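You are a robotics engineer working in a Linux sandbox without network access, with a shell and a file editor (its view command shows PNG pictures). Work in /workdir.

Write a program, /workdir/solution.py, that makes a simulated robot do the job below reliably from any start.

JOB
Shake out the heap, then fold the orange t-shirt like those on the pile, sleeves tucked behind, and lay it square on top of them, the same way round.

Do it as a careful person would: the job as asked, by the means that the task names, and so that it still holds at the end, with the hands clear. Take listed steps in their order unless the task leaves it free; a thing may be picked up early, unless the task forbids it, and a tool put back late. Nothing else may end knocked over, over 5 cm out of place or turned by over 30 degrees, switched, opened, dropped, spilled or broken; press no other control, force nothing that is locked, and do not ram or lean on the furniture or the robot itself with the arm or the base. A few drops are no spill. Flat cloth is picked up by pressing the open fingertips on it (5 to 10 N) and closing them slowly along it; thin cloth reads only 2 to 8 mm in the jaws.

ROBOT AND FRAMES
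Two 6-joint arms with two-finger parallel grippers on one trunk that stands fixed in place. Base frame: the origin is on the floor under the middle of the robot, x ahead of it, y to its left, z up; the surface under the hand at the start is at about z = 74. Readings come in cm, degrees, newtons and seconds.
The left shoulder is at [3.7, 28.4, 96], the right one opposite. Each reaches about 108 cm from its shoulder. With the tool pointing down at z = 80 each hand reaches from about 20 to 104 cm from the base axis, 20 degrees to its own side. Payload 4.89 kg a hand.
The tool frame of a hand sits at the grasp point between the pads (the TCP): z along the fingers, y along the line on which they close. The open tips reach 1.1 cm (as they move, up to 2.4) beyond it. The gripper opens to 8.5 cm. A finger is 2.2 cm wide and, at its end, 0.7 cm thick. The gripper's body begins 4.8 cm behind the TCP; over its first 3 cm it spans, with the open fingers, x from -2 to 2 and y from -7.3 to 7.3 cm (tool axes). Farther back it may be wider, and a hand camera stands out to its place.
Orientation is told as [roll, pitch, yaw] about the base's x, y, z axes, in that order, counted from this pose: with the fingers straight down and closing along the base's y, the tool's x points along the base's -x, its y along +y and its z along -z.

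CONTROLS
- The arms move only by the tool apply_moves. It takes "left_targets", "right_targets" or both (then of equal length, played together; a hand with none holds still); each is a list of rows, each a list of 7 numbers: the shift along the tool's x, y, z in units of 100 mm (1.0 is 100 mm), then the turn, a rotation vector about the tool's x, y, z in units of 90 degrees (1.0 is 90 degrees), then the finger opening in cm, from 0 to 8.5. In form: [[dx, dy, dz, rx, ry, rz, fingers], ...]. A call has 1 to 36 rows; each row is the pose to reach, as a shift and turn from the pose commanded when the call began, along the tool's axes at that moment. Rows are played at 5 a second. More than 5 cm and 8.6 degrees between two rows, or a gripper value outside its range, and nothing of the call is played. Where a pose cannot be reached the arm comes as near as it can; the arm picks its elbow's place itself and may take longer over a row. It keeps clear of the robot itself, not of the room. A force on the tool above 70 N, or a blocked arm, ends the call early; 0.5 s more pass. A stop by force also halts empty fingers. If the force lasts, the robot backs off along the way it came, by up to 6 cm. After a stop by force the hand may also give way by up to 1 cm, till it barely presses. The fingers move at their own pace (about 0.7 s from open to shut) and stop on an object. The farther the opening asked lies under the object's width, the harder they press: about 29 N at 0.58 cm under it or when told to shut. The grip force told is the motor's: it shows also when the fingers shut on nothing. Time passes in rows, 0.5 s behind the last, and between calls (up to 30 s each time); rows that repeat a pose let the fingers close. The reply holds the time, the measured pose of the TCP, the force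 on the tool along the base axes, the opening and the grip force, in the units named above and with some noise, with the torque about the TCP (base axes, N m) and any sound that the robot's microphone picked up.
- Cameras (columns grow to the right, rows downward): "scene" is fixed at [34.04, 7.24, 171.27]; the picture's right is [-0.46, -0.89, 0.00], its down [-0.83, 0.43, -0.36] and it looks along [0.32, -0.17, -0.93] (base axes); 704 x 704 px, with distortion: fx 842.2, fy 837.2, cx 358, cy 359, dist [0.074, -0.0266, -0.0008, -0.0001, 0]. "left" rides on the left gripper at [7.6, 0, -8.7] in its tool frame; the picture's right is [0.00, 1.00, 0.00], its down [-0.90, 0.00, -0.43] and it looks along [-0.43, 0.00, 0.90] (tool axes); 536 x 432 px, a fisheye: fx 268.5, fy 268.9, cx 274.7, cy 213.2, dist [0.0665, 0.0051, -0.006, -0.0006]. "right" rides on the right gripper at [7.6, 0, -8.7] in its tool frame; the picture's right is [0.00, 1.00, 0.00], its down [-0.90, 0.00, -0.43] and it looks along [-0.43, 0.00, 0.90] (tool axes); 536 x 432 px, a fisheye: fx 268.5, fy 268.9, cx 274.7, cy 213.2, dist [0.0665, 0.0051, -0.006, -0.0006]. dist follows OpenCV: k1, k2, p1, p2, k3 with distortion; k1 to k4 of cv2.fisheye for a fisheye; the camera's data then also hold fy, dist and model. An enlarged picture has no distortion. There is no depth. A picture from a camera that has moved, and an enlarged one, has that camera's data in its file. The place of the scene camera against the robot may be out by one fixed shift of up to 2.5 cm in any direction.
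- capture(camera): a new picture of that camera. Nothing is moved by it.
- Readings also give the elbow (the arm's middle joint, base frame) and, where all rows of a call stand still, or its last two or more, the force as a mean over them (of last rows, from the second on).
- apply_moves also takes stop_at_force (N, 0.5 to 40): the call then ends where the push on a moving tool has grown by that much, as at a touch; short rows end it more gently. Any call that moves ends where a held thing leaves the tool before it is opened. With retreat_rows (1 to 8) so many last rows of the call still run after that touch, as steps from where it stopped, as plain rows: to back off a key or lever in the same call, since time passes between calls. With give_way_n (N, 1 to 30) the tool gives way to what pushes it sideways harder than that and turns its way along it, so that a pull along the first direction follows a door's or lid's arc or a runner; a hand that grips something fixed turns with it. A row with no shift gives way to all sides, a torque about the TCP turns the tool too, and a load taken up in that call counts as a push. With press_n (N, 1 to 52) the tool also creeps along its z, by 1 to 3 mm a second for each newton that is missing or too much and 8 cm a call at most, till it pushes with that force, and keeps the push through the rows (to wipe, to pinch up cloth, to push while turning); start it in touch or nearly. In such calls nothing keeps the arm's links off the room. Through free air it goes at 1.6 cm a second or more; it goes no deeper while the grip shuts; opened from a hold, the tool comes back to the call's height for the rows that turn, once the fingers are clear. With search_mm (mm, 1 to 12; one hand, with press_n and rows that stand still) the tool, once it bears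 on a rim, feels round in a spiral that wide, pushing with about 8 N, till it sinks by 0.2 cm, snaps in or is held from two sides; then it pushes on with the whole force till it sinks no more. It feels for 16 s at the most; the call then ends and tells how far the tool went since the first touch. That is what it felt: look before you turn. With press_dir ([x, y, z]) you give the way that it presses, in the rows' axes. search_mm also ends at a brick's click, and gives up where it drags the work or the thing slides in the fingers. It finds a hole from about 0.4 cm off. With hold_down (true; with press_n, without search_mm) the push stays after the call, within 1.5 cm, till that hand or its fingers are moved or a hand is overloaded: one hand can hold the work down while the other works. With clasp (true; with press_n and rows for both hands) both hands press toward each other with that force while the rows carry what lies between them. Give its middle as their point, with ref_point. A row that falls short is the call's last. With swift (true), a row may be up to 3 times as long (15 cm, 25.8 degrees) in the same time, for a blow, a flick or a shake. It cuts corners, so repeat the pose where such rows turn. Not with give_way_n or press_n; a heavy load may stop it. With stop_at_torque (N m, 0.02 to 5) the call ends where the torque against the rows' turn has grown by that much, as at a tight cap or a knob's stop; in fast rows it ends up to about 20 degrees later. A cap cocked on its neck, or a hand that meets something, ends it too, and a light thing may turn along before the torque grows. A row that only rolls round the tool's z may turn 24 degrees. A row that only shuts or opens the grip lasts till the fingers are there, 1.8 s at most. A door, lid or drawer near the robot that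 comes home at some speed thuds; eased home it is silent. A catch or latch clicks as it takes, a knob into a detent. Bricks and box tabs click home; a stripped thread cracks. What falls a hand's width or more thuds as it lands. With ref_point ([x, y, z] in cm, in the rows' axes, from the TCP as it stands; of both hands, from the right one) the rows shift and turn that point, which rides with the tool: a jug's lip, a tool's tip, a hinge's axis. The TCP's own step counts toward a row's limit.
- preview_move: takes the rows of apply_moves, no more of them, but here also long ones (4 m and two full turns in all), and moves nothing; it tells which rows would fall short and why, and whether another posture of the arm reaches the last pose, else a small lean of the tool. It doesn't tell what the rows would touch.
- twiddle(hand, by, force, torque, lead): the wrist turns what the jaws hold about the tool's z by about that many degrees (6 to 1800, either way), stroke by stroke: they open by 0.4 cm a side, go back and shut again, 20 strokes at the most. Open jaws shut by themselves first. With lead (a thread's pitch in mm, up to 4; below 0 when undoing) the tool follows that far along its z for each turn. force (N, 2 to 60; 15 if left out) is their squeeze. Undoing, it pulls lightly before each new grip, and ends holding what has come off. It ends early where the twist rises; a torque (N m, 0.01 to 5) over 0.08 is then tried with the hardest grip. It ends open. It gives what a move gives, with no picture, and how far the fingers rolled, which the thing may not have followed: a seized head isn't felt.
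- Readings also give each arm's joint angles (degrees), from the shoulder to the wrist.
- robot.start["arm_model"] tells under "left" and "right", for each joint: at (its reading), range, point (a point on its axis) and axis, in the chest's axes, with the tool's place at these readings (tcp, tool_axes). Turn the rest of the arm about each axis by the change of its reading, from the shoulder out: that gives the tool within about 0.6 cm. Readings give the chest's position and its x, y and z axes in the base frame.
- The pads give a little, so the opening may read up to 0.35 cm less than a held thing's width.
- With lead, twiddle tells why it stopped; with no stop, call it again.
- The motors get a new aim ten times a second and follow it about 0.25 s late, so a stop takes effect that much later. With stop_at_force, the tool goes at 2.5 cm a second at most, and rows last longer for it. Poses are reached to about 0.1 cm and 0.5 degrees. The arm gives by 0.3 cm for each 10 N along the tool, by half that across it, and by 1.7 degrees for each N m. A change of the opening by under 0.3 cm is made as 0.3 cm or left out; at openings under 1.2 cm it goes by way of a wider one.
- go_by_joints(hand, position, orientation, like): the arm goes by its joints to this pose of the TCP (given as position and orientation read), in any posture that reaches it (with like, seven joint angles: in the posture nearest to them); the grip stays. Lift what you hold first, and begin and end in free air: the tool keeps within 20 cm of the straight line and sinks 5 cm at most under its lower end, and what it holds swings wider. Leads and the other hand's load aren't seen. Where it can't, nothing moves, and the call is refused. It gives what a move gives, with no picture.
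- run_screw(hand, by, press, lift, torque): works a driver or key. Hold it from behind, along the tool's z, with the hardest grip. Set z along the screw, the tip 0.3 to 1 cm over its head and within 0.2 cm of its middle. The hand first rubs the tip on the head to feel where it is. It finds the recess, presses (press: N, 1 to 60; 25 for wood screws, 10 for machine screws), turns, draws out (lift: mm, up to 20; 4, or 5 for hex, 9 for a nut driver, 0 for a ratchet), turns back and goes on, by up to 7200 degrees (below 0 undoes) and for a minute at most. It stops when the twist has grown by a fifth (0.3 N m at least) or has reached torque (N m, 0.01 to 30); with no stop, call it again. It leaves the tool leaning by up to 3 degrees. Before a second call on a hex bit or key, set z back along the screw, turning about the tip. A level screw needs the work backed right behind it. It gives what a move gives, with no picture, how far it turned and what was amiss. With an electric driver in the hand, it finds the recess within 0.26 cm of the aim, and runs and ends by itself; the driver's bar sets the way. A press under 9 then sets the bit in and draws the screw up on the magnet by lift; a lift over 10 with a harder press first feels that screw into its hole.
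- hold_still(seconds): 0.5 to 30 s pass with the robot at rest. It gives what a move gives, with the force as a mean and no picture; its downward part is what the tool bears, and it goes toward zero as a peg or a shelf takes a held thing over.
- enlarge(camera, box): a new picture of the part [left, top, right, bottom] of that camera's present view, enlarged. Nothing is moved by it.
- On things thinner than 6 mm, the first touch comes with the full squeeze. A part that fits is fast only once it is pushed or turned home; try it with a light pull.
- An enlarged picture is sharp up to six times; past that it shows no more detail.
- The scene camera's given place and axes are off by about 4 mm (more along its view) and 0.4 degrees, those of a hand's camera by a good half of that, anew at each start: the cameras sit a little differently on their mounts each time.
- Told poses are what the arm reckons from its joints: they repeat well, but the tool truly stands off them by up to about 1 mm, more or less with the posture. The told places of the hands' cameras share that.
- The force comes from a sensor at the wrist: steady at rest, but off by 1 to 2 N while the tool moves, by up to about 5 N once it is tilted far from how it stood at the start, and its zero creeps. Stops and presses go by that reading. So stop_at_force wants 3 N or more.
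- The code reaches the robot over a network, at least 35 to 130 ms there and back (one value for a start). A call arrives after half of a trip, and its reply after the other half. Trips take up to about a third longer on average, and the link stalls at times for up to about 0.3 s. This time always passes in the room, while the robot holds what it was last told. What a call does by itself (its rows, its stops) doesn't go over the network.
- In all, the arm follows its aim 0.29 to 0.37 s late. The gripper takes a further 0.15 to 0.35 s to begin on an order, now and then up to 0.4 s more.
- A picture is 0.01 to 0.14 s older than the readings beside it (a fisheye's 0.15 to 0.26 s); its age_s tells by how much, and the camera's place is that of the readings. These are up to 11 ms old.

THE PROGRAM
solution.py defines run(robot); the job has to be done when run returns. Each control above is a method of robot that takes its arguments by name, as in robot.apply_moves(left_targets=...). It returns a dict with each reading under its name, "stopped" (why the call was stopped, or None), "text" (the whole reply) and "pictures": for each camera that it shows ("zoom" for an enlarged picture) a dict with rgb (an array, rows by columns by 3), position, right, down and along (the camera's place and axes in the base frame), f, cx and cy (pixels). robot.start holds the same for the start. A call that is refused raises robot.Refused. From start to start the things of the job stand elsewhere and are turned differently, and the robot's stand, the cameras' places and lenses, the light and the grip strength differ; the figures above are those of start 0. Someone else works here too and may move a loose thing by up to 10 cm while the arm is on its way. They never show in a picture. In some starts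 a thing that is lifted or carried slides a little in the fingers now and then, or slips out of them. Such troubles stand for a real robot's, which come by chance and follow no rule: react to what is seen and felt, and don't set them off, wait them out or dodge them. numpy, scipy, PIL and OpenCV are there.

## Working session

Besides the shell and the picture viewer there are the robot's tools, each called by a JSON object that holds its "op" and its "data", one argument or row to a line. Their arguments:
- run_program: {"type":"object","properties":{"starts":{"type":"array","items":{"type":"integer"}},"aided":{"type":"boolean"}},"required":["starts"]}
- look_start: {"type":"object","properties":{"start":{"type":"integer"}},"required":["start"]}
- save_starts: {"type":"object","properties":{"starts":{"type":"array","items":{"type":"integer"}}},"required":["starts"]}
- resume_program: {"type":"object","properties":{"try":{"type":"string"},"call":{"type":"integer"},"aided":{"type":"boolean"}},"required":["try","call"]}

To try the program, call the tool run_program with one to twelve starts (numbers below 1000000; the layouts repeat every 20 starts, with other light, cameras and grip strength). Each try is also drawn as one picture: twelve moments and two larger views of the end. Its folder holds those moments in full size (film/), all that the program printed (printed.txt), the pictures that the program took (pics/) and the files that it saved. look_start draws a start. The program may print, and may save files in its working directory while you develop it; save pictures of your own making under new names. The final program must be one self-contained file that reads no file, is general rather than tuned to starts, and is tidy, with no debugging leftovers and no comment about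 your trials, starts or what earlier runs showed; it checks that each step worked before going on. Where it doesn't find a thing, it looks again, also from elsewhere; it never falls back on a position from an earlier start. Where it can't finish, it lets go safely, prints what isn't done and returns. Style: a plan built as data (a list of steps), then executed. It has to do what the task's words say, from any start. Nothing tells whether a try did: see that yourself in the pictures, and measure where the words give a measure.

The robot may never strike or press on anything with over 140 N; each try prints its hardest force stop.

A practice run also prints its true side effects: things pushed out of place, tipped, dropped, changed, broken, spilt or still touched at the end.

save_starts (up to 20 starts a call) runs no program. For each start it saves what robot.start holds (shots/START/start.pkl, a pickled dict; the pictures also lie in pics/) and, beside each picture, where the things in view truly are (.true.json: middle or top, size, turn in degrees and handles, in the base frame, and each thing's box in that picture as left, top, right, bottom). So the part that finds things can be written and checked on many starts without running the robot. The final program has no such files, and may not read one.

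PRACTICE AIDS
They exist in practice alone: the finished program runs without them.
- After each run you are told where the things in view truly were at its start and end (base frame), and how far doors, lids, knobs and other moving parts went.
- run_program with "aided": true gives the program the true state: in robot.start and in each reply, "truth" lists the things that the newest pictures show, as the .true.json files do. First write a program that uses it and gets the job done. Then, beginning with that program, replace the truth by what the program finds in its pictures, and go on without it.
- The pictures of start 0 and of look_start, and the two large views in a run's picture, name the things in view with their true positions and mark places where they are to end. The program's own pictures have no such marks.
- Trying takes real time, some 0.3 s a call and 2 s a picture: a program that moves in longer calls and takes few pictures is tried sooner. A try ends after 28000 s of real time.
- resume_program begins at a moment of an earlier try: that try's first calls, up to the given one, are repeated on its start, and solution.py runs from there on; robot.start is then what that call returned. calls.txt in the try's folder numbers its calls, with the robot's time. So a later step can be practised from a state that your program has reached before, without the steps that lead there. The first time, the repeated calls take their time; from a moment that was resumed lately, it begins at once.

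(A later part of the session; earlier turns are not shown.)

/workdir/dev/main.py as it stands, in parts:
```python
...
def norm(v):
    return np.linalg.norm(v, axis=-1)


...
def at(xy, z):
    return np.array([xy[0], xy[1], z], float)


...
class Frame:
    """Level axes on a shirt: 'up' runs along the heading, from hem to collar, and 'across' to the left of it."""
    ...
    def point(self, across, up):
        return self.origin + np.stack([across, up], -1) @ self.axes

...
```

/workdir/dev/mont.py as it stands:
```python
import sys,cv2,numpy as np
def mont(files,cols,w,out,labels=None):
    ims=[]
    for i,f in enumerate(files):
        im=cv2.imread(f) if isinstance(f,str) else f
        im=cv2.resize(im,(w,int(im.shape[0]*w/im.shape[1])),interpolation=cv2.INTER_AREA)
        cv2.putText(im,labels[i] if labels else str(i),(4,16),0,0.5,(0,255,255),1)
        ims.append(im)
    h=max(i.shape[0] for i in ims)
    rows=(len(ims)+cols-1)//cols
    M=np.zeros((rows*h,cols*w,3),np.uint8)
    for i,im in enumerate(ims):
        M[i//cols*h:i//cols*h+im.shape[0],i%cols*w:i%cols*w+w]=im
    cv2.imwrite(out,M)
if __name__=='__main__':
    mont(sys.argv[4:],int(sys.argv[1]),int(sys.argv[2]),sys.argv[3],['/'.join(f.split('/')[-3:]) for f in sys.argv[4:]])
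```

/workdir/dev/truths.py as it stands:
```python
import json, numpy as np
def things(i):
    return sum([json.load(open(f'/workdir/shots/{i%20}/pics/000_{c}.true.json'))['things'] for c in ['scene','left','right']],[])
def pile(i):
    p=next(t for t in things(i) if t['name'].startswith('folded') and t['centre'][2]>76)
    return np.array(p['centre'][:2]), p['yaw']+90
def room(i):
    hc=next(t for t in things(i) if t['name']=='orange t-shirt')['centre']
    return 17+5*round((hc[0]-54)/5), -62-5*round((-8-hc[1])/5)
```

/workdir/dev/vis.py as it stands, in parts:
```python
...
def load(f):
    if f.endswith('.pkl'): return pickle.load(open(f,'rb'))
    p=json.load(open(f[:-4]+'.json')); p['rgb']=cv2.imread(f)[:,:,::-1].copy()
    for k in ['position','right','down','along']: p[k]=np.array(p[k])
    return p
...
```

```bash
cd /workdir; python3 /tmp/w/fin.py 6 300 /tmp/w/b.png 'runs/017_*/look*layonpile.pkl'; ls runs/017_start6 runs/017_start6/film | head -50; cat shots/0/pics/*scene*.true.json | head -120
```

```text
runs/017_start6:
calls.txt
film
film.png
look01_shakeout.pkl
look02_shakeout.pkl
look03_shakeout.pkl
look04_openup.pkl
look05_openup.pkl
look06_layflat.pkl
look07_layflat.pkl
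look08_layflat.pkl
look09_layflat.pkl
look10_foldlowerhalf.pkl
look11_tucksideleft.pkl
look12_tucksideright.pkl
look13_layonpile.pkl
look14_final.pkl
pics
printed.txt
solution.py

runs/017_start6/film:
00_0s.png
01_22s.png
02_45s.png
03_65s.png
04_86s.png
05_110s.png
06_139s.png
07_168s.png
08_205s.png
09_246s.png
10_293s.png
11_342s.png
{"time_s": 0.0, "things": [{"name": "orange t-shirt", "centre": [58.2, -6.7, 78.4], "corners": [[49.1, 0.4, 74.3], [51.6, -21.2, 74.7], [69.1, -13.9, 75.0], [64.5, 0.8, 80.1]], "top_z": 88.4, "own_corners": [[48.8, -7.5, 74.4], [59.2, -4.9, 74.2], [50.2, -19.3, 75.2], [51.3, -0.8, 74.1]], "lies_open": 0.12, "neck": [69.1, -9.9, 74.5], "box": [277, 342, 501, 542]}, {"name": "folded orange t-shirt", "centre": [50.4, -45.7, 76.9], "size": [28.6, 37.2, 2.0], "yaw": -88.0, "tilt": 0, "foot_top_z": [76.0, 77.9], "box": [525, 205, 719, 529]}, {"name": "folded orange t-shirt", "centre": [52.0, -45.1, 74.9], "size": [28.6, 37.2, 2.0], "yaw": -90.0, "tilt": 0, "foot_top_z": [73.6, 76.2], "box": [517, 217, 684, 528]}, {"name": "white shirt tub", "centre": [88.6, -44.2, 78.2], "size": [29.0, 22.0, 8.4], "yaw": -90.0, "tilt": 0, "foot_top_z": [74.0, 82.4], "box": [376, -2, 657, 233]}]}
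```

View /tmp/w/b.png

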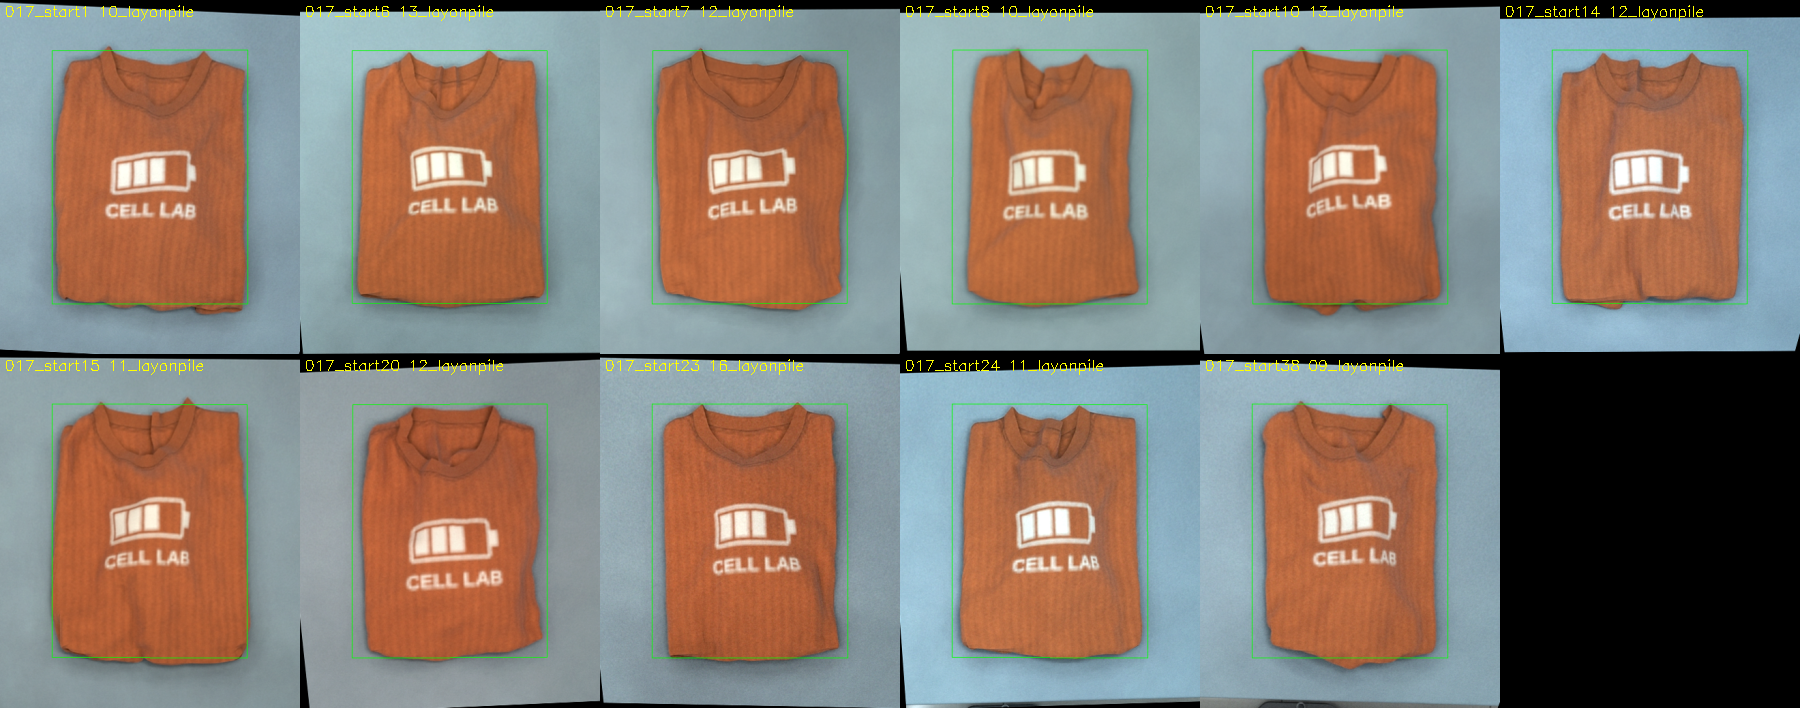

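```bash
cd /workdir; python3 /tmp/w/fin.py 5 360 /tmp/w/a.png $(for s in 1 6 8 10 14 15 20 23 24 38; do ls runs/017_start$s/look*final.pkl | head -1; done); cat /tmp/w/show2.py
```

```text
import sys, glob, pickle, os, re
sys.path.insert(0,'/workdir/dev')
import numpy as np, cv2
from main import *
from mont import mont
fs=[]
for p in sys.argv[4:]: fs+=sorted(glob.glob(p),key=lambda f:(f.split('/')[-2][:3],int(re.search(r'start(\d+)',f)[1]),f))
ims=[];labs=[]
for f in fs:
    d=pickle.load(open(f,'rb'))
    v=top_view(d['pics']['left'],74.4); z=top_view(d['pics']['zoom'],74.4); m=z.sum(-1)>0; v[m]=z[m]
    v=np.clip(v*1.3,0,255).astype(np.uint8)
    t=next((t for t in d['truth'] or [] if t['name']=='orange t-shirt'),None)
    if t:
        for p,c in zip(t['own_corners']+[t['neck']],[(0,255,0)]*2+[(0,0,255)]*2+[(255,255,0)]):
            q=((np.array(p[:2])-GRID[0,0])/CELL).astype(int); cv2.circle(v,(int(q[1]),int(q[0])),4,c,-1)
    ims.append(v[::-1,::-1,::-1][30:,60:-140].copy()); labs.append(f.split('/')[-2][4:]+' '+os.path.basename(f)[4:-4])
mont(ims,int(sys.argv[1]),int(sys.argv[2]),sys.argv[3],labs)
```

View /workdir/start0/pics/000_scene.png

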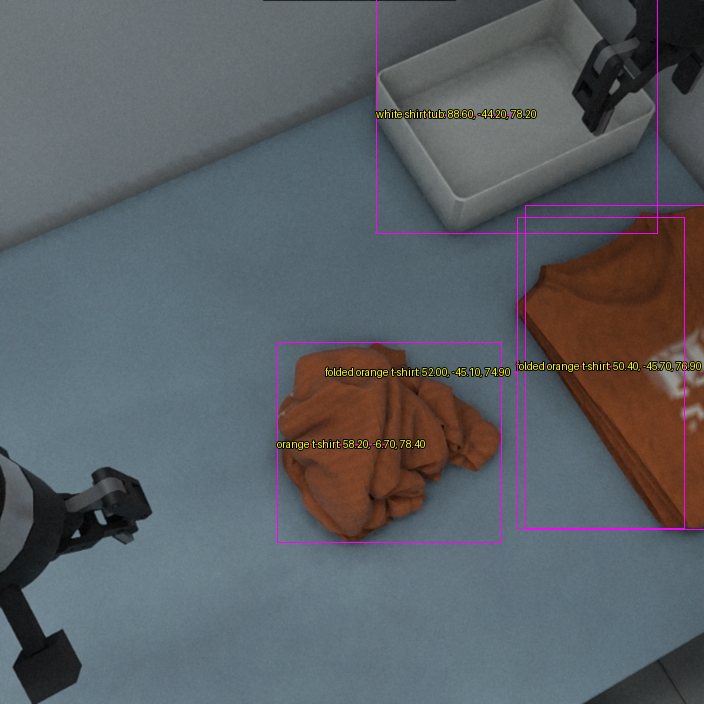

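View /tmp/w/a.png

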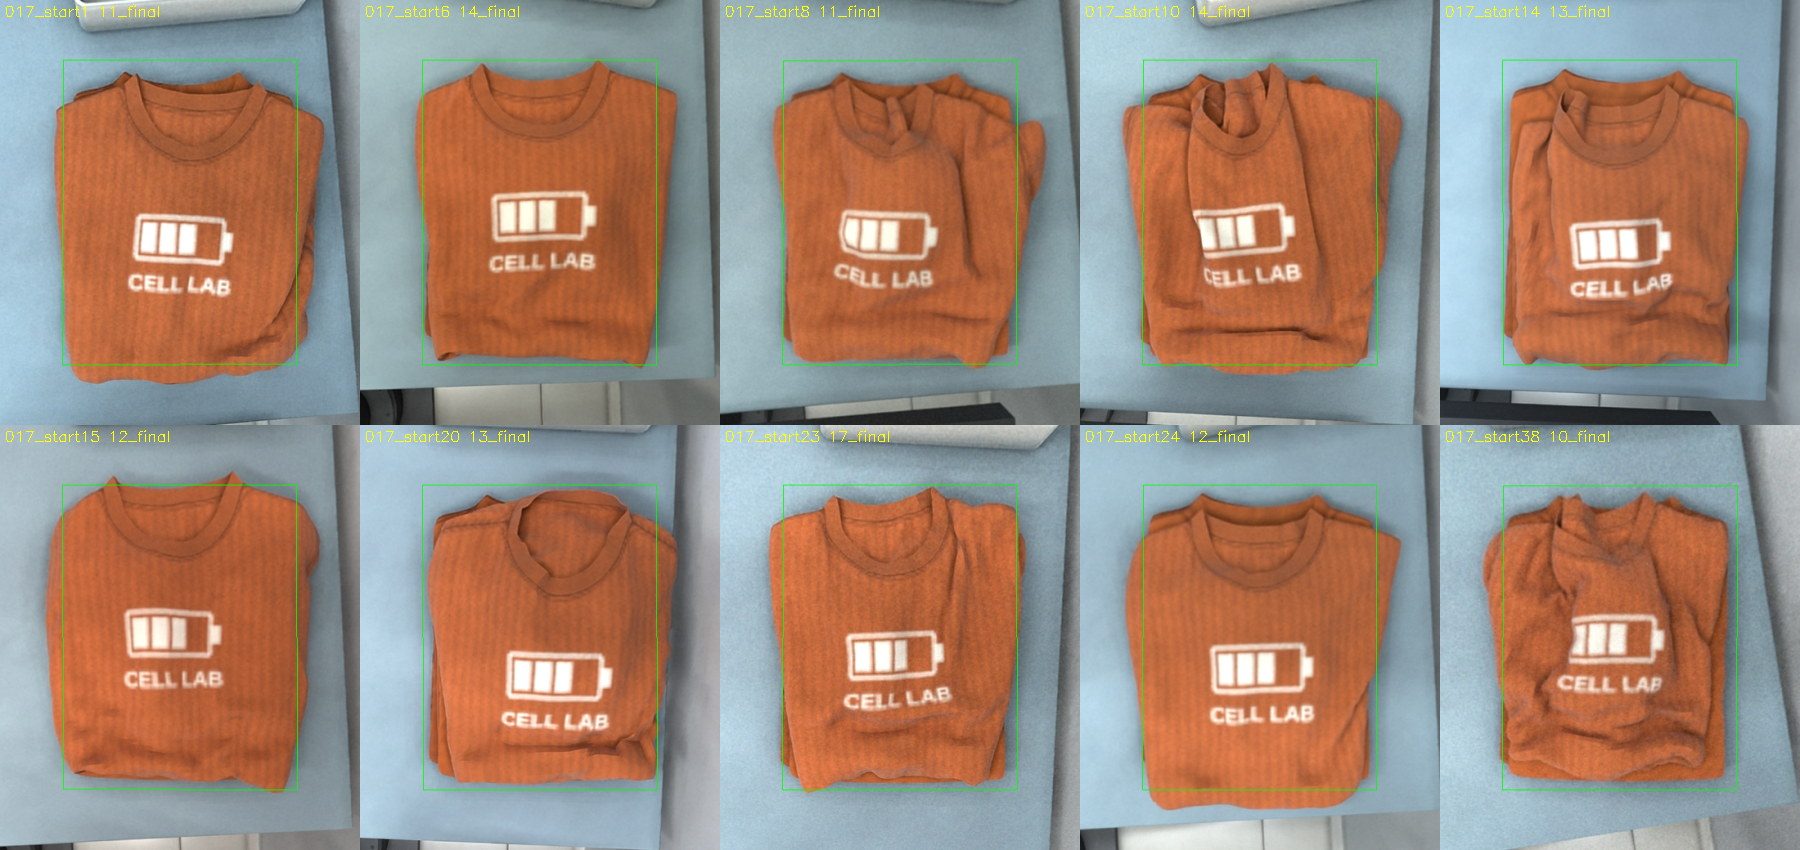

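```bash
cd /workdir; grep -v '^ *$' runs/017_start7/printed.txt | grep -E '^   #1(3[4-9]|4[0-9]|5[0-5]) ' | cut -c1-420; cat dev/kin.py dev/fake.py; cat /tmp/w/fk.sh
```

```text
   #134 rows 15 t 288.8 +4.0 real 3 L [37.3, 10.0, 83.3] [0, -38, -90] o6.99 F[1.6, 0.3, -0.1] R [37.1, -5.3, 83.5] [0, 22, 89] o6.99 F[-0.6, 0.3, -0.2]  
   #135 rows 3 t 290.1 +1.3 real 10 L [37.4, 9.9, 76.6] [1, -38, -91] o7.05 F[1.9, -2.0, 9.1] R [37.1, -5.0, 76.7] [0, 22, 89] o7.05 F[0.3, 0.0, 3.2]  
   #136 rows 8 t 293.8 +3.7 real 54 L [37.4, 10.6, 77.3] [0, -38, -90] o0.75 F[4.6, -0.5, 12.5] R [37.1, -4.8, 77.2] [0, 22, 90] o0.75 F[-0.5, -0.2, 11.2] {'press_n': 7} 
   #137 rows 33 t 301.1 +7.3 real 77 L [58.6, -42.2, 114.9] [-1, -50, -93] o0.72 F[2.0, -0.3, -0.9] R [57.3, -57.6, 116.0] [0, 22, 86] o0.69 F[-0.5, 0.6, -1.2]  
   #138 rows 19 t 305.6 +4.5 real 58 L [28.4, -40.3, 82.0] [-29, -34, -76] o0.63 F[4.1, -1.8, 1.4] R [27.6, -55.5, 82.2] [26, 20, 96] o0.69 F[0.1, 1.6, 1.0]  
   #139 rows 9 t 307.3 +1.7 real 27 L [24.8, -40.2, 81.4] [-29, -35, -76] o3.93 F[0.9, -2.1, 2.0] R [24.1, -55.4, 81.8] [25, 20, 95] o3.99 F[-1.8, 1.7, 2.2]  stopped in row 6 (left hand): the arm was blocked (arm near the other arm); the commanded  left hand out of reach, approached as far as the arm can: row 6 (row 6: the arm would meet the other arm; short by 2.2 cm and 0.0 degrees)
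   #140 rows 1 t 308.2 +0.9 real 11 L [24.9, -40.3, 81.4] [-29, -35, -76] o3.93 F[1.0, -2.1, 2.6] R [24.2, -55.4, 81.7] [25, 20, 95] o3.99 F[-1.3, 1.0, 2.3]  
   #141 rows 7 t 309.9 +1.7 real 17 L [24.8, -40.3, 83.5] [-29, -35, -76] o4.53 F[2.2, -1.7, 0.0] R [24.0, -55.4, 85.8] [25, 20, 95] o4.47 F[-0.9, 1.8, 0.0]   left hand out of reach, approached as far as the arm can: row 5 (row 5: the arm would meet the other arm; short by 2.0 cm and 0.0 degrees)
   #142 rows 3 t 310.8 +0.9 real 6 L [24.8, -40.3, 83.4] [-29, -35, -76] o4.53 F[2.4, -1.4, -0.1] R [24.1, -55.4, 87.6] [25, 20, 95] o4.47 F[-1.0, 1.6, 0.2]   left hand out of reach, approached as far as the arm can: row 1 (row 1: the arm would meet the other arm; short by 2.7 cm and 0.0 degrees)
   #143 rows 3 t 311.7 +0.9 real 7 L [24.8, -40.3, 83.4] [-29, -35, -76] o4.53 F[2.6, -1.7, 0.0] R [24.1, -55.4, 88.4] [25, 20, 95] o4.47 F[-0.9, 1.8, 0.1]   left hand out of reach, approached as far as the arm can: row 1 (row 1: the arm would meet the other arm; short by 2.8 cm and 0.0 degrees)
   #144 rows 3 t 312.6 +0.9 real 7 L [24.8, -40.3, 83.4] [-29, -35, -76] o4.53 F[2.3, -1.7, -0.1] R [24.1, -55.4, 88.8] [25, 20, 95] o4.47 F[-0.7, 1.7, -0.2]   left hand out of reach, approached as far as the arm can: row 1 (row 1: the arm would meet the other arm; short by 2.8 cm and 0.0 degrees)
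   #145 rows 3 t 313.4 +0.8 real 7 L [24.8, -40.3, 83.4] [-29, -35, -76] o4.53 F[2.1, -1.9, -0.2] R [24.1, -55.5, 89.0] [25, 20, 95] o4.47 F[-0.8, 1.4, -0.1]   left hand out of reach, approached as far as the arm can: row 1 (row 1: the arm would meet the other arm; short by 2.8 cm and 0.0 degrees)
   #146 rows 3 t 314.3 +0.9 real 7 L [24.8, -40.3, 83.4] [-29, -35, -76] o4.53 F[2.2, -1.7, 0.2] R [24.1, -55.4, 89.2] [25, 20, 95] o4.47 F[-0.9, 2.0, -0.1]   left hand out of reach, approached as far as the arm can: row 1 (row 1: the arm would meet the other arm; short by 2.8 cm and 0.0 degrees)
   #147 rows 3 t 315.2 +0.9 real 7 L [24.8, -40.3, 83.4] [-29, -35, -76] o4.53 F[2.5, -1.9, 0.1] R [24.1, -55.4, 89.2] [25, 20, 95] o4.47 F[-0.7, 1.7, -0.1]   left hand out of reach, approached as far as the arm can: row 1 (row 1: the arm would meet the other arm; short by 2.8 cm and 0.0 degrees)
   #148 rows 3 t 316.1 +0.9 real 7 L [24.8, -40.3, 83.4] [-29, -35, -76] o4.53 F[2.4, -1.7, 0.0] R [24.1, -55.4, 89.3] [24, 20, 95] o4.47 F[-0.6, 1.4, -0.5]   left hand out of reach, approached as far as the arm can: row 1 (row 1: the arm would meet the other arm; short by 2.8 cm and 0.0 degrees)
   #149 rows 3 t 316.9 +0.8 real 7 L [24.8, -40.3, 83.4] [-29, -35, -76] o4.53 F[2.4, -2.0, 0.2] R [24.0, -55.5, 89.3] [25, 21, 95] o4.47 F[-1.0, 1.5, -0.2]   left hand out of reach, approached as far as the arm can: row 1 (row 1: the arm would meet the other arm; short by 2.8 cm and 0.0 degrees)
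   #150 rows 3 t 317.8 +0.9 real 8 L [24.8, -40.3, 83.4] [-29, -35, -76] o4.53 F[2.5, -1.7, -0.2] R [24.1, -55.4, 89.2] [25, 21, 95] o4.47 F[-0.9, 1.5, 0.2]   left hand out of reach, approached as far as the arm can: row 1 (row 1: the arm would meet the other arm; short by 2.8 cm and 0.0 degrees)
   #151 rows 3 t 318.7 +0.9 real 7 L [24.8, -40.3, 83.4] [-29, -35, -76] o4.53 F[2.2, -1.6, 0.1] R [24.0, -55.5, 89.3] [25, 20, 95] o4.47 F[-1.3, 1.5, -0.1]   left hand out of reach, approached as far as the arm can: row 1 (row 1: the arm would meet the other arm; short by 2.8 cm and 0.0 degrees)
   #152 rows 3 t 319.6 +0.9 real 7 L [24.8, -40.3, 83.4] [-29, -35, -76] o4.53 F[2.3, -2.0, 0.0] R [24.0, -55.5, 89.3] [25, 20, 95] o4.47 F[-1.0, 1.7, 0.1]   left hand out of reach, approached as far as the arm can: row 1 (row 1: the arm would meet the other arm; short by 2.8 cm and 0.0 degrees)
   #153 rows 3 t 320.4 +0.8 real 7 L [24.8, -40.3, 83.4] [-29, -35, -76] o4.53 F[2.3, -1.7, -0.1] R [24.1, -55.4, 89.3] [25, 20, 95] o4.47 F[-0.6, 1.4, 0.5]   left hand out of reach, approached as far as the arm can: row 1 (row 1: the arm would meet the other arm; short by 2.8 cm and 0.0 degrees)
   #154 rows 3 t 321.3 +0.9 real 8 L [24.8, -40.3, 83.4] [-29, -35, -76] o4.53 F[2.6, -1.8, 0.2] R [24.1, -55.4, 89.3] [25, 20, 95] o4.47 F[-0.8, 1.5, 0.1]   left hand out of reach, approached as far as the arm can: row 1 (row 1: the arm would meet the other arm; short by 2.8 cm and 0.0 degrees)
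   #155 rows 1 t 322.2 +0.9 real 8 L [24.8, -40.3, 83.4] [-29, -35, -76] o4.53 F[2.5, -1.7, -0.1] R [24.1, -55.4, 89.3] [25, 20, 95] o4.47 F[-0.8, 1.2, -0.1]  
import numpy as np, pickle
from scipy.spatial.transform import Rotation as Rot
DOWN = np.diag([-1.0, 1.0, -1.0])
def ori(roll=0, pitch=0, yaw=0):
    return Rot.from_euler("xyz", [roll, pitch, yaw], degrees=True).as_matrix() @ DOWN
S=pickle.load(open('/workdir/shots/0/start.pkl','rb'))
class Kin:
    def __init__(s,h):
        m=S['arm_model'][h]; k=[0,1,3,4,5,6]
        s.q0=np.radians(m['at'])[k]; s.P=np.array(m['point'])[k]+[0,0,96]; s.A=np.array(m['axis'])[k]; s.tcp=np.array(m['tcp'])+[0,0,96]; s.R=np.array(m['tool_axes']).T; s.rng=np.radians(m['range'])[k]
    def fk(s,q):
        R=np.eye(3); t=np.zeros(3); P=[];A=[]
        Rs=Rot.from_rotvec(s.A*(q-s.q0)[:,None]).as_matrix()
        for i in range(6):
            P.append(R@s.P[i]+t); A.append(R@s.A[i])
            t=t+R@(s.P[i]-Rs[i]@s.P[i]); R=R@Rs[i]
        return R@s.tcp+t,R@s.R,np.array(P),np.array(A)
    def ik(s,p,R,q=None):
        q=s.q0.copy() if q is None else q.copy()
        for it in range(80):
            p1,R1,P,A=s.fk(q)
            e=np.r_[(np.array(p)-p1)/30,Rot.from_matrix(R@R1.T).as_rotvec()]
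            if np.linalg.norm(e)<1e-3: break
            J=np.r_[np.cross(A,p1-P).T/30,A.T]
            d=J.T@np.linalg.solve(J@J.T+1e-3*np.eye(6),e)
            q=np.clip(q+d*min(1,0.2/np.abs(d).max()),s.rng[:,0],s.rng[:,1])
        return q,np.linalg.norm(e),P
K={h:Kin(h) for h in ['left','right']}
def show(h,p,R):
    q,e,P=K[h].ik(p,R); print(h,p,'err %.3f'%e,np.degrees(q).round(0),P[2:].round(0).tolist())
if __name__=='__main__':
    print(K['right'].fk(np.radians([-26.5, -2.4, 75.7, 63.3, 68.4, -67.7])))
    show('left',(55,15,160),ori(0,-80,-30))
    show('left',(50,15,175),ori(0,-90,-30))
    show('left',(50,15,180),ori(0,-110,-30))
    show('right',(50,10,170),ori(0,-90,50))
    show('right',(50,10,175),ori(0,-110,50))
    show('right',(45,-35,120),ori(0,-100,60))
    show('right',(45,-30,120),ori(0,-100,70))
"""Kinematic stand-in for the robot, to catch crashes and check clearances before a real try."""
import numpy as np, pickle, json, sys
from scipy.spatial.transform import Rotation as Rot
sys.path.insert(0,'/workdir/dev')
from kin import K, DOWN
def segdist(a,b,c,d):
    s=np.linspace(0,1,12)[:,None]; A=a+s*(b-a); B=c+s*(d-c)
    return np.linalg.norm(A[:,None]-B[None],axis=-1).min()
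def caps(h,q):
    p,R,P,A=K[h].fk(q); n=(P[1]-P[0])/np.linalg.norm(P[1]-P[0]); W=p-24.2*R[:,2]
    e=P[2]+n*13.1
    return [('sh',P[0],P[1]+2*n,6.5),('upper',P[1],e,5.5),('elb',P[2],e+2*n,6.2),('fore',P[2],P[3],4.7),('w1',P[3],P[4],4.2),('w2',P[4]+(P[4]-W)*.2,W,4.2),('w3',W-2*R[:,2],p-8*R[:,2],4.2),
      ('body',p+R@[0,-5,-5.5],p+R@[0,5,-5.5],2.3),('fing',p-4*R[:,2],p+1*R[:,2],1.4),('cam',p+R@[4,0,-10],p+R@[8,0,-10],2.5)]
class Fake:
    class Refused(Exception): pass
    def __init__(s,i,wall=None):
        s.start=pickle.load(open(f'/workdir/shots/{i}/start.pkl','rb'))
        s.start['truth']=sum([json.load(open(f'/workdir/shots/{i}/pics/000_{c}.true.json'))['things'] for c in ['scene','left','right']],[])
        hc=next(t for t in s.start['truth'] if t['name']=='orange t-shirt')['centre']
        s.near=17+5*round((hc[0]-54)/5); s.wall=-62-5*round((-8-hc[1])/5)
        s.st=dict(s.start); s.q={h:np.radians(s.start[h+'_joint angles'])[[0,1,3,4,5,6]] for h in K}
    def apply_moves(s,left_targets=None,right_targets=None,swift=False,**kw):
        T={h:t for h,t in [('left',left_targets),('right',right_targets)] if t}
        n=len(next(iter(T.values()))); assert 1<=n<=36 and all(len(t)==n for t in T.values())
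        p0={h:np.array(s.st[h+'_position']) for h in K}; R0={h:Rot.from_euler('xyz',s.st[h+'_orientation'],degrees=True).as_matrix()@DOWN for h in K}
        s.st=dict(s.st); notes={}
        def note(k,v,txt):
            if k not in notes or v>notes[k][0]: notes[k]=(v,txt)
        if 'stop_at_force' in kw: n=max(1,n//3)
        for i in range(n):
            for h,t in T.items():
                r=np.array(t[i]); pr=np.array(t[i-1]) if i else np.zeros(7); m=3 if swift else 1
                assert np.linalg.norm(r[:3]-pr[:3])<=0.5*m and 0<=r[6]<=8.5,(r,pr)
                assert np.degrees((Rot.from_rotvec(r[3:6]*np.pi/2)*Rot.from_rotvec(pr[3:6]*np.pi/2).inv()).magnitude())<=8.6*m
                p=p0[h]+R0[h]@r[:3]*10; R=R0[h]@Rot.from_rotvec(r[3:6]*np.pi/2).as_matrix()
                s.q[h],e,_=K[h].ik(p,R,s.q[h])
                if e>0.01: note('ik'+h,e,f'IK {h} r{i} {p.round()} err {e*30:.1f} q {np.degrees(s.q[h]).round()}')
                s.st[h+'_position']=p.tolist(); s.st[h+'_orientation']=Rot.from_matrix(R@DOWN).as_euler('xyz',degrees=True).tolist(); s.st[h+'_opening']=max(r[6],0.7)
            C={h:caps(h,s.q[h]) for h in K}
            for a in C['left']:
                for b in C['right']:
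                    d=segdist(a[1],a[2],b[1],b[2])-a[3]-b[3]
                    if d<2: note('self',-d,f'ARMS r{i} {a[0]}-{b[0]} {d:.1f}')
            for h in K:
                for a in C[h][2:]:
                    d=min(min(a[1][1],a[2][1])-s.wall,s.near+80-max(a[1][0],a[2][0]))-a[3]
                    if d<1: note('wall',-d,f'WALL r{i} {h} {a[0]} {d:.1f}')
        s.st['clock']+=0.2*n+0.7; s.st['text']='\n'.join('!! '+v[1] for v in notes.values()); s.st['stopped']=None
        return s.st
    def capture(s,camera): return dict(s.st,pictures=s.start['pictures'])
    def enlarge(s,camera,box): return dict(s.st,pictures={'zoom':s.start['pictures'][camera]})
    def hold_still(s,seconds): return s.st
for s in "$@"; do ( timeout 250 python3 /tmp/w/t.py $s 2>&1 | sed 's/F\[0.0, 0.0, 0.0\]//g; s/np.float64//g' | grep -v "^ *$" > /tmp/w/fk$s.txt ) & 
if (( ++n % 2 == 0 )); then wait; fi; done; wait
for s in "$@"; do echo == $s; grep -E '!!|Could|Error|FLAW|folded on|Not done' /tmp/w/fk$s.txt | cut -c1-270 | head -12; done
```

```bash
cd /workdir; for s in 1 6 8 10 14 15 20 23 24 38; do echo == $s; grep -v '^ *$' runs/017_start$s/printed.txt | awk '/^TRANSFER/{n++} n==1' | grep -E 'TRANSFER|REPINCH|press_n|LOOK' | sed -E 's/F\[[^]]*\]//g' | cut -c1-190; done; python3 - <<'E'
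import pickle
s=pickle.load(open('/workdir/shots/0/start.pkl','rb'))
import json
print(json.dumps(s['arm_model'])[:2500])
E
```

```text
== 1
TRANSFER 6.0 0 0 release 1 packet Box(origin=array([35.31265127,  3.44093426]), heading=np.float64(2.73396846035582), width=np.float64(27.48061169903047), length=np.float64(38.11219178134433
   #114 rows 8 t 237.4 +3.2 real 50 L [38.1, 10.3, 77.2] [0, -38, -88] o0.75  R [38.7, -2.2, 77.3] [0, 22, 92] o0.72  {'press_n': 7} 
LOOK 11 final call 120 area 1061.25 ([[52.5, -47.0, 78.1], [47.0, -51.9, 78.1], [51.6, -62.0, 75.9], [51.8, -42.4, 78.0]], [60.6, -49.0, 78.1], 0.32, 82.3)
== 6
TRANSFER 7.5 3 0 release 0 packet Box(origin=array([34.66364855,  6.10061244]), heading=np.float64(0.028345431683752663), width=np.float64(26.166664829945727), length=np.float64(36.916909529
   #148 rows 8 t 323.4 +3.4 real 44 L [37.8, 14.4, 77.1] [0, -38, -90] o1.02  R [37.7, -1.1, 77.4] [0, 22, 90] o0.80  {'press_n': 7} 
LOOK 14 final call 155 area 1012.375 ([[51.1, -44.7, 78.1], [50.1, -46.6, 78.7], [51.5, -49.2, 78.0], [49.7, -40.7, 78.0]], [61.7, -45.7, 78.4], 0.3, 83.0)
== 8
TRANSFER 5.0 0 7 release 2 packet Box(origin=array([34.16948188,  7.05573949]), heading=np.float64(-0.04238360672028376), width=np.float64(22.917030972331613), length=np.float64(36.910368877
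   #114 rows 8 t 244.4 +3.6 real 63 L [38.1, 12.8, 77.2] [0, -38, -90] o1.29  R [38.1, 2.3, 77.4] [-1, 22, 90] o0.96  {'press_n': 7} 
   #118 rows 7 t 259.4 +2.9 real 52 L [29.2, -36.7, 80.2] [-24, -35, -81] o7.68  R [28.0, -47.4, 80.4] [21, 20, 92] o7.77  {'press_n': 3} 
LOOK 11 final call 122 area 930.125 ([[44.0, -46.2, 78.1], [46.7, -46.4, 79.4], [47.9, -54.9, 79.1], [45.8, -40.5, 78.5]], [55.5, -43.4, 78.6], 0.28, 83.6)
== 10
TRANSFER 6.0 0 0 release 0 packet Box(origin=array([34.2740079 ,  9.48513301]), heading=np.float64(-1.0723932541519623), width=np.float64(24.6823797353714), length=np.float64(37.935422407906
   #148 rows 8 t 319.8 +3.4 real 55 L [37.5, 16.3, 77.2] [0, -38, -91] o0.84  R [37.2, 3.6, 77.2] [0, 22, 89] o0.72  {'press_n': 7} 
LOOK 14 final call 155 area 1015.9375 ([[43.5, -38.4, 78.1], [44.1, -43.8, 78.1], [57.5, -52.8, 78.0], [53.3, -35.3, 78.9]], [60.4, -36.5, 79.0], 0.3, 83.6)
== 14
TRANSFER 7.5 3 0 release 2 packet Box(origin=array([35.92646782,  7.58898504]), heading=np.float64(-0.19781388881637207), width=np.float64(26.168240411020044), length=np.float64(35.928537339
   #136 rows 8 t 301.1 +3.8 real 63 L [39.9, 15.5, 77.1] [1, -38, -91] o1.40  R [39.8, 0.3, 77.3] [0, 22, 90] o0.86  {'press_n': 7} 
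   #140 rows 7 t 315.1 +2.2 real 33 L [28.6, -34.1, 80.5] [-29, -34, -72] o7.63  R [28.9, -49.7, 80.7] [25, 20, 100] o7.70  {'press_n': 3} 
LOOK 13 final call 144 area 861.875 ([[41.4, -44.8, 78.1], [48.0, -47.1, 79.0], [47.3, -42.0, 78.9], [43.3, -41.4, 78.0]], [54.7, -40.4, 78.1], 0.25, 83.3)
== 15
TRANSFER 7.3 0 0 release 0 packet Box(origin=array([34.16572914,  6.93455558]), heading=np.float64(0.29072173701219484), width=np.float64(28.17026438693381), length=np.float64(38.64080090852
   #124 rows 8 t 264.8 +3.4 real 42 L [37.1, 15.1, 77.2] [-1, -38, -90] o0.77  R [37.4, -0.0, 77.4] [0, 22, 90] o0.77  {'press_n': 7} 
LOOK 12 final call 131 area 1099.4375 ([[53.2, -43.4, 78.4], [55.2, -49.9, 78.4], [57.6, -54.0, 78.0], [56.4, -38.8, 78.0]], [67.5, -45.8, 78.1], 0.33, 82.9)
== 20
TRANSFER 6.0 0 7 release 0 packet Box(origin=array([35.31414441,  3.95383373]), heading=np.float64(-2.765395951787418), width=np.float64(25.22183873223072), length=np.float64(36.848441073334
   #135 rows 8 t 298.0 +3.2 real 47 L [38.7, 10.5, 77.1] [0, -38, -93] o0.84  R [38.1, -1.8, 77.5] [0, 22, 88] o0.84  {'press_n': 7} 
LOOK 13 final call 142 area 936.6875 ([[58.4, -46.5, 79.0], [59.3, -47.9, 78.1], [54.3, -53.1, 78.0], [54.5, -40.6, 78.0]], [68.2, -48.1, 79.7], 0.28, 84.2)
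== 23
TRANSFER 5.0 0 7 release 2 packet Box(origin=array([35.3249529 , 11.15043537]), heading=np.float64(1.0200108124053164), width=np.float64(24.93072927968413), length=np.float64(37.642922766576
   #178 rows 8 t 387.6 +3.5 real 36 L [39.1, 17.1, 77.2] [-1, -38, -88] o1.09  R [39.2, 6.5, 77.4] [1, 22, 91] o0.69  {'press_n': 7} 
   #182 rows 7 t 402.3 +2.6 real 24 L [43.5, -34.4, 80.9] [0, -38, -87] o7.56  R [43.8, -45.4, 80.6] [0, 22, 93] o7.59  {'press_n': 3} 
LOOK 17 final call 186 area 974.125 ([[65.5, -36.4, 78.1], [66.7, -42.0, 79.9], [71.9, -47.2, 78.0], [61.7, -35.1, 78.1]], [74.3, -37.9, 78.1], 0.28, 82.6)
== 24
TRANSFER 6.0 0 7 release 1 packet Box(origin=array([34.56166564,  1.42960861]), heading=np.float64(-1.8105483365501593), width=np.float64(25.203496497299277), length=np.float64(36.1752731037
   #124 rows 8 t 272.6 +3.8 real 66 L [37.8, 8.0, 77.1] [0, -38, -92] o0.91  R [37.4, -4.4, 77.4] [0, 22, 88] o0.83  {'press_n': 7} 
LOOK 12 final call 130 area 1020.6875 ([[57.4, -51.6, 78.9], [53.9, -55.3, 78.1], [57.5, -57.9, 78.0], [53.8, -49.7, 78.0]], [65.2, -55.5, 78.3], 0.29, 83.0)
== 38
TRANSFER 6.0 0 7 release 2 packet Box(origin=array([33.75397913,  0.94810559]), heading=np.float64(1.391150064007449), width=np.float64(24.689818063717457), length=np.float64(37.769853742824
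   #102 rows 8 t 212.6 +2.3 real 46 L [37.5, 7.8, 77.1] [0, -38, -88] o0.77  R [37.7, -4.8, 77.3] [0, 22, 92] o0.77  {'press_n': 7} 
   #106 rows 7 t 228.9 +2.1 real 32 L [41.0, -42.3, 80.2] [1, -38, -100] o7.61  R [38.7, -54.5, 80.3] [0, 22, 80] o7.56  {'press_n': 3} 
LOOK 10 final call 110 area 853.375 ([[52.4, -48.5, 78.1], [56.9, -52.0, 78.1], [58.5, -56.1, 78.0], [64.1, -47.6, 78.0]], [68.8, -51.0, 79.0], 0.25, 84.5)
{"left": {"at": [9.48, -0.05, 0.0, 94.85, 94.75, 90.03, 9.55], "range": [[-170.0, 170.0], [-95.0, 112.0], [0.0, 0.0], [2.0, 164.0], [-66.0, 273.0], [-170.0, 170.0], [-175.0, 175.0]], "point": [[6.0, 42.0, 0.0], [3.73, 28.39, 0.0], [3.73, 28.39, 0.0], [5.85, 41.32, 42.5], [44.37, 34.88, 39.22], [42.28, 22.35, 39.22], [52.14, 20.71, 29.21]], "axis": [[0.0, 0.0, -1.0], [0.1647, 0.9863, 0.0], [0.0, 0.0, 0.0], [0.1647, 0.9863, 0.0], [-0.1647, -0.9863, 0.0], [0.9863, -0.1647, -0.0009], [0.0008, -0.0006, 1.0]], "slides": [false, false, false, false, false, false, false], "tcp": [52.13, 20.72, 15.01], "tool_axes": [[-1.0, -0.0011, 0.0008], [-0.0011, 1.0, 0.0006], [-0.0008, 0.0006, -1.0]]}, "right": {"at": [-8.92, 13.51, 0.0, 82.05, 95.59, 90.11, -8.96], "range": [[-170.0, 170.0], [-95.0, 112.0], [0.0, 0.0], [2.0, 164.0], [-66.0, 273.0], [-170.0, 170.0], [-175.0, 175.0]], "point": [[6.0, -42.0, 0.0], [8.14, -28.37, 0.0], [8.14, -28.37, 0.0], [15.91, -42.85, 41.32], [54.46, -48.9, 37.53], [56.43, -36.35, 37.53], [66.31, -37.93, 27.53]], "axis": [[0.0, 0.0, 1.0], [0.1551, 0.9879, 0.0], [0.0, 0.0, 0.0], [0.1551, 0.9879, 0.0], [-0.1551, -0.9879, 0.0], [-0.9879, 0.1551, -0.0005], [0.0002, -0.0021, -1.0]], "slides": [false, false, false, false, false, false, false], "tcp": [66.31, -37.95, 13.33], "tool_axes": [[-1.0, -0.0006, -0.0002], [-0.0006, 1.0, -0.0021], [0.0002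, -0.0021, -1.0]]}}
```

```bash
cd /workdir; cat dev/mkres.py dev/x1.py dev/truths.py; for r in runs/013_* runs/017_*; do echo $r $(grep -E '^STEP tuck the left' $r/printed.txt | head -1 | cut -c40-) $(ls $r | grep foldlower | head -1); done
```

```text
"""mkres.py look.pkl : prints code that restores the Job's knowledge"""
import sys, pickle, numpy as np
d=pickle.load(open(sys.argv[1],'rb')); p=d['pile']
print('def restore(job):')
print('    job.room.__dict__.update(%r)'%{k:float(v) for k,v in d['room'].items()})
print('    job.pile = Box(np.array(%r), %r, %r, %r)'%(p['origin'].tolist(),float(p['heading']),float(p['width']),float(p['length'])))
print('    job.pile_top = %r; job.clutter = GRID[..., 1] > job.room.left'%float(d['pile_top']))
STRICT = False
def configure(robot): pass
def final(job):
    job.view_pile(); _dump(job, 'final', None)
def retuck(job, side, point, goal, closing, h, inward, along, opening=3.0):
    arms, hand = job.arms, 'right'
    out, up = side * job.pile.axes[0], job.pile.axes[1]
    top = job.pile_top
    job.pinch({hand: (point, closing)}, opening, 0, height=top + 0.8)
    peak = at(point - inward * out - along * up, top + h + 1)
    lean = arms.pose(hand).axes[:2, 2] * 57
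    arms.move({hand: arms.line(hand, at(point, top + 2), peak, 2, lean)}, 3, settle=2)
    job.robot.capture(camera='scene')
    job.let_go({hand: arms.line(hand, peak, at(goal, top + 2), 2, lean)}, 1.0 * out + 0.5 * up, 3)
def run(robot):
    job = Job(robot); restore(job); job.pile_top = 77.9
    fr = Frame(np.array([57.7, -40.3]), 3.0)
    retuck(job, 1, fr.point(13.0, 14.5), fr.point(12.5, 14.8), 93, 14, 11, 3)
    final(job)
    retuck(job, -1, fr.point(-12.0, 15.0), fr.point(-12, 15.3), 3, 13, 9, 2)
    final(job)
import json, numpy as np
def things(i):
    return sum([json.load(open(f'/workdir/shots/{i%20}/pics/000_{c}.true.json'))['things'] for c in ['scene','left','right']],[])
def pile(i):
    p=next(t for t in things(i) if t['name'].startswith('folded') and t['centre'][2]>76)
    return np.array(p['centre'][:2]), p['yaw']+90
def room(i):
    hc=next(t for t in things(i) if t['name']=='orange t-shirt')['centre']
    return 17+5*round((hc[0]-54)/5), -62-5*round((-8-hc[1])/5)
runs/013_start0 nd call 69 t 149.7 look06_foldlowerhalf.pkl
runs/013_start12 nd call 103 t 240.5 look09_foldlowerhalf.pkl
runs/013_start13 nd call 81 t 178.1 look07_foldlowerhalf.pkl
runs/013_start16 nd call 103 t 234.6 look09_foldlowerhalf.pkl
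runs/013_start17 nd call 81 t 178.7 look07_foldlowerhalf.pkl
runs/013_start18 nd call 81 t 183.7 look07_foldlowerhalf.pkl
runs/013_start19 nd call 81 t 190.3 look07_foldlowerhalf.pkl
runs/013_start2 nd call 91 t 210.3 look08_foldlowerhalf.pkl
runs/013_start3 nd call 81 t 174.8 look07_foldlowerhalf.pkl
runs/013_start4 nd call 69 t 149.7 look06_foldlowerhalf.pkl
runs/013_start5 nd call 81 t 178.8 look07_foldlowerhalf.pkl
runs/013_start9 nd call 212 t 443.4 look15_foldlowerhalf.pkl
runs/017_start1 nd call 81 t 178.8 look07_foldlowerhalf.pkl
runs/017_start10 nd call 115 t 264.9 look10_foldlowerhalf.pkl
runs/017_start11
runs/017_start14 nd call 103 t 242.4 look09_foldlowerhalf.pkl
runs/017_start15 nd call 91 t 204.8 look08_foldlowerhalf.pkl
runs/017_start20 nd call 102 t 240.4 look09_foldlowerhalf.pkl
runs/017_start23 nd call 145 t 329.7 look13_foldlowerhalf.pkl
runs/017_start24 nd call 91 t 210.6 look08_foldlowerhalf.pkl
runs/017_start38 nd call 69 t 153.6 look06_foldlowerhalf.pkl
runs/017_start6 nd call 115 t 265.1 look10_foldlowerhalf.pkl
runs/017_start7 nd call 103 t 236.5 look09_foldlowerhalf.pkl
runs/017_start8 nd call 81 t 185.0 look07_foldlowerhalf.pkl
```

```bash
cd /workdir; cat > /tmp/w/r.py <<'E'
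import sys; sys.path.insert(0,'/workdir/dev')
from main import *
import truths, pickle
for i in range(20):
    c,h=truths.pile(i); f=Frame(c,h); s=pickle.load(open(f'/workdir/shots/{i}/start.pkl','rb'))
    base=np.add(s['chest position'],(6,42,0))
    near,wall=truths.room(i)
    print(i,c,h,s['chest position'],'near',near,'wall',wall,'gap %.1f'%(f.point(np.array([-14.3,-14.3]),np.array([-18.6,18.6]))[:,1].min()-wall),[round(float(norm(at(f.point(a,-15),80)-base)),1) for a in (-11.5,-6,0)])
E
python3 /tmp/w/r.py
```

```text
0 [ 50.4 -45.7] 2.0 [-0.01, -0.01, 96.0] near 22 wall -62 gap 1.4 [105.3, 100.0, 94.4]
1 [ 46.  -46.1] -5.0 [0.0, 0.0, 96.0] near 17 wall -67 gap 5.0 [102.4, 97.3, 91.7]
2 [ 40.8 -44.2] -5.0 [0.01, 0.0, 96.0] near 17 wall -67 gap 6.9 [99.5, 94.3, 88.6]
3 [ 57.7 -40.3] 3.0 [0.0, -0.01, 96.02] near 27 wall -62 gap 6.4 [102.9, 97.8, 92.2]
4 [ 51.7 -54.5] -3.0 [-0.0, 0.01, 95.99] near 27 wall -77 gap 7.2 [112.5, 107.4, 101.8]
5 [ 47.6 -44.6] 15.0 [0.01, -0.01, 96.0] near 22 wall -67 gap 3.8 [107.1, 101.7, 95.8]
6 [ 45.6 -45. ] -2.0 [-0.01, 0.0, 96.01] near 22 wall -67 gap 7.1 [102.2, 97.0, 91.3]
7 [ 41.3 -49.3] -3.0 [0.01, 0.01, 96.0] near 17 wall -67 gap 2.4 [105.1, 99.9, 94.1]
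8 [ 42.  -43.7] -5.0 [0.01, -0.01, 95.99] near 17 wall -72 gap 12.4 [99.2, 94.0, 88.4]
9 [ 41.1 -46.8] 0.0 [-0.0, -0.02, 96.01] near 17 wall -67 gap 5.9 [103.5, 98.2, 92.4]
10 [ 44.  -40.5] 3.0 [0.01, -0.01, 95.99] near 17 wall -62 gap 6.2 [99.0, 93.6, 87.9]
11 [ 44.7 -44.8] 2.0 [-0.0, -0.0, 96.02] near 22 wall -67 gap 7.3 [103.0, 97.7, 91.9]
12 [ 45.6 -52. ] -8.0 [0.01, 0.0, 96.0] near 22 wall -72 gap 3.3 [107.1, 102.0, 96.5]
13 [ 41.2 -43.3] 1.0 [0.01, 0.01, 96.0] near 17 wall -62 gap 4.1 [100.5, 95.1, 89.4]
14 [ 41.9 -42.1] 2.0 [-0.01, 0.0, 96.0] near 17 wall -62 gap 5.0 [99.7, 94.4, 88.6]
15 [ 49.3 -45.6] -3.0 [0.0, 0.01, 96.0] near 22 wall -67 gap 6.1 [103.4, 98.3, 92.7]
16 [ 44.2 -58.3] -4.0 [-0.0, -0.02, 95.99] near 17 wall -77 gap 3.1 [114.1, 108.8, 103.2]
17 [ 53.4 -43.4] -1.0 [0.0, -0.01, 96.0] near 22 wall -62 gap 4.0 [103.1, 98.0, 92.5]
18 [ 53.3 -51.6] -9.0 [-0.01, 0.01, 96.0] near 27 wall -77 gap 8.4 [108.3, 103.4, 98.2]
19 [ 43.8 -59.8] 2.0 [-0.01, 0.01, 96.0] near 17 wall -77 gap 2.3 [117.3, 111.9, 106.1]
```

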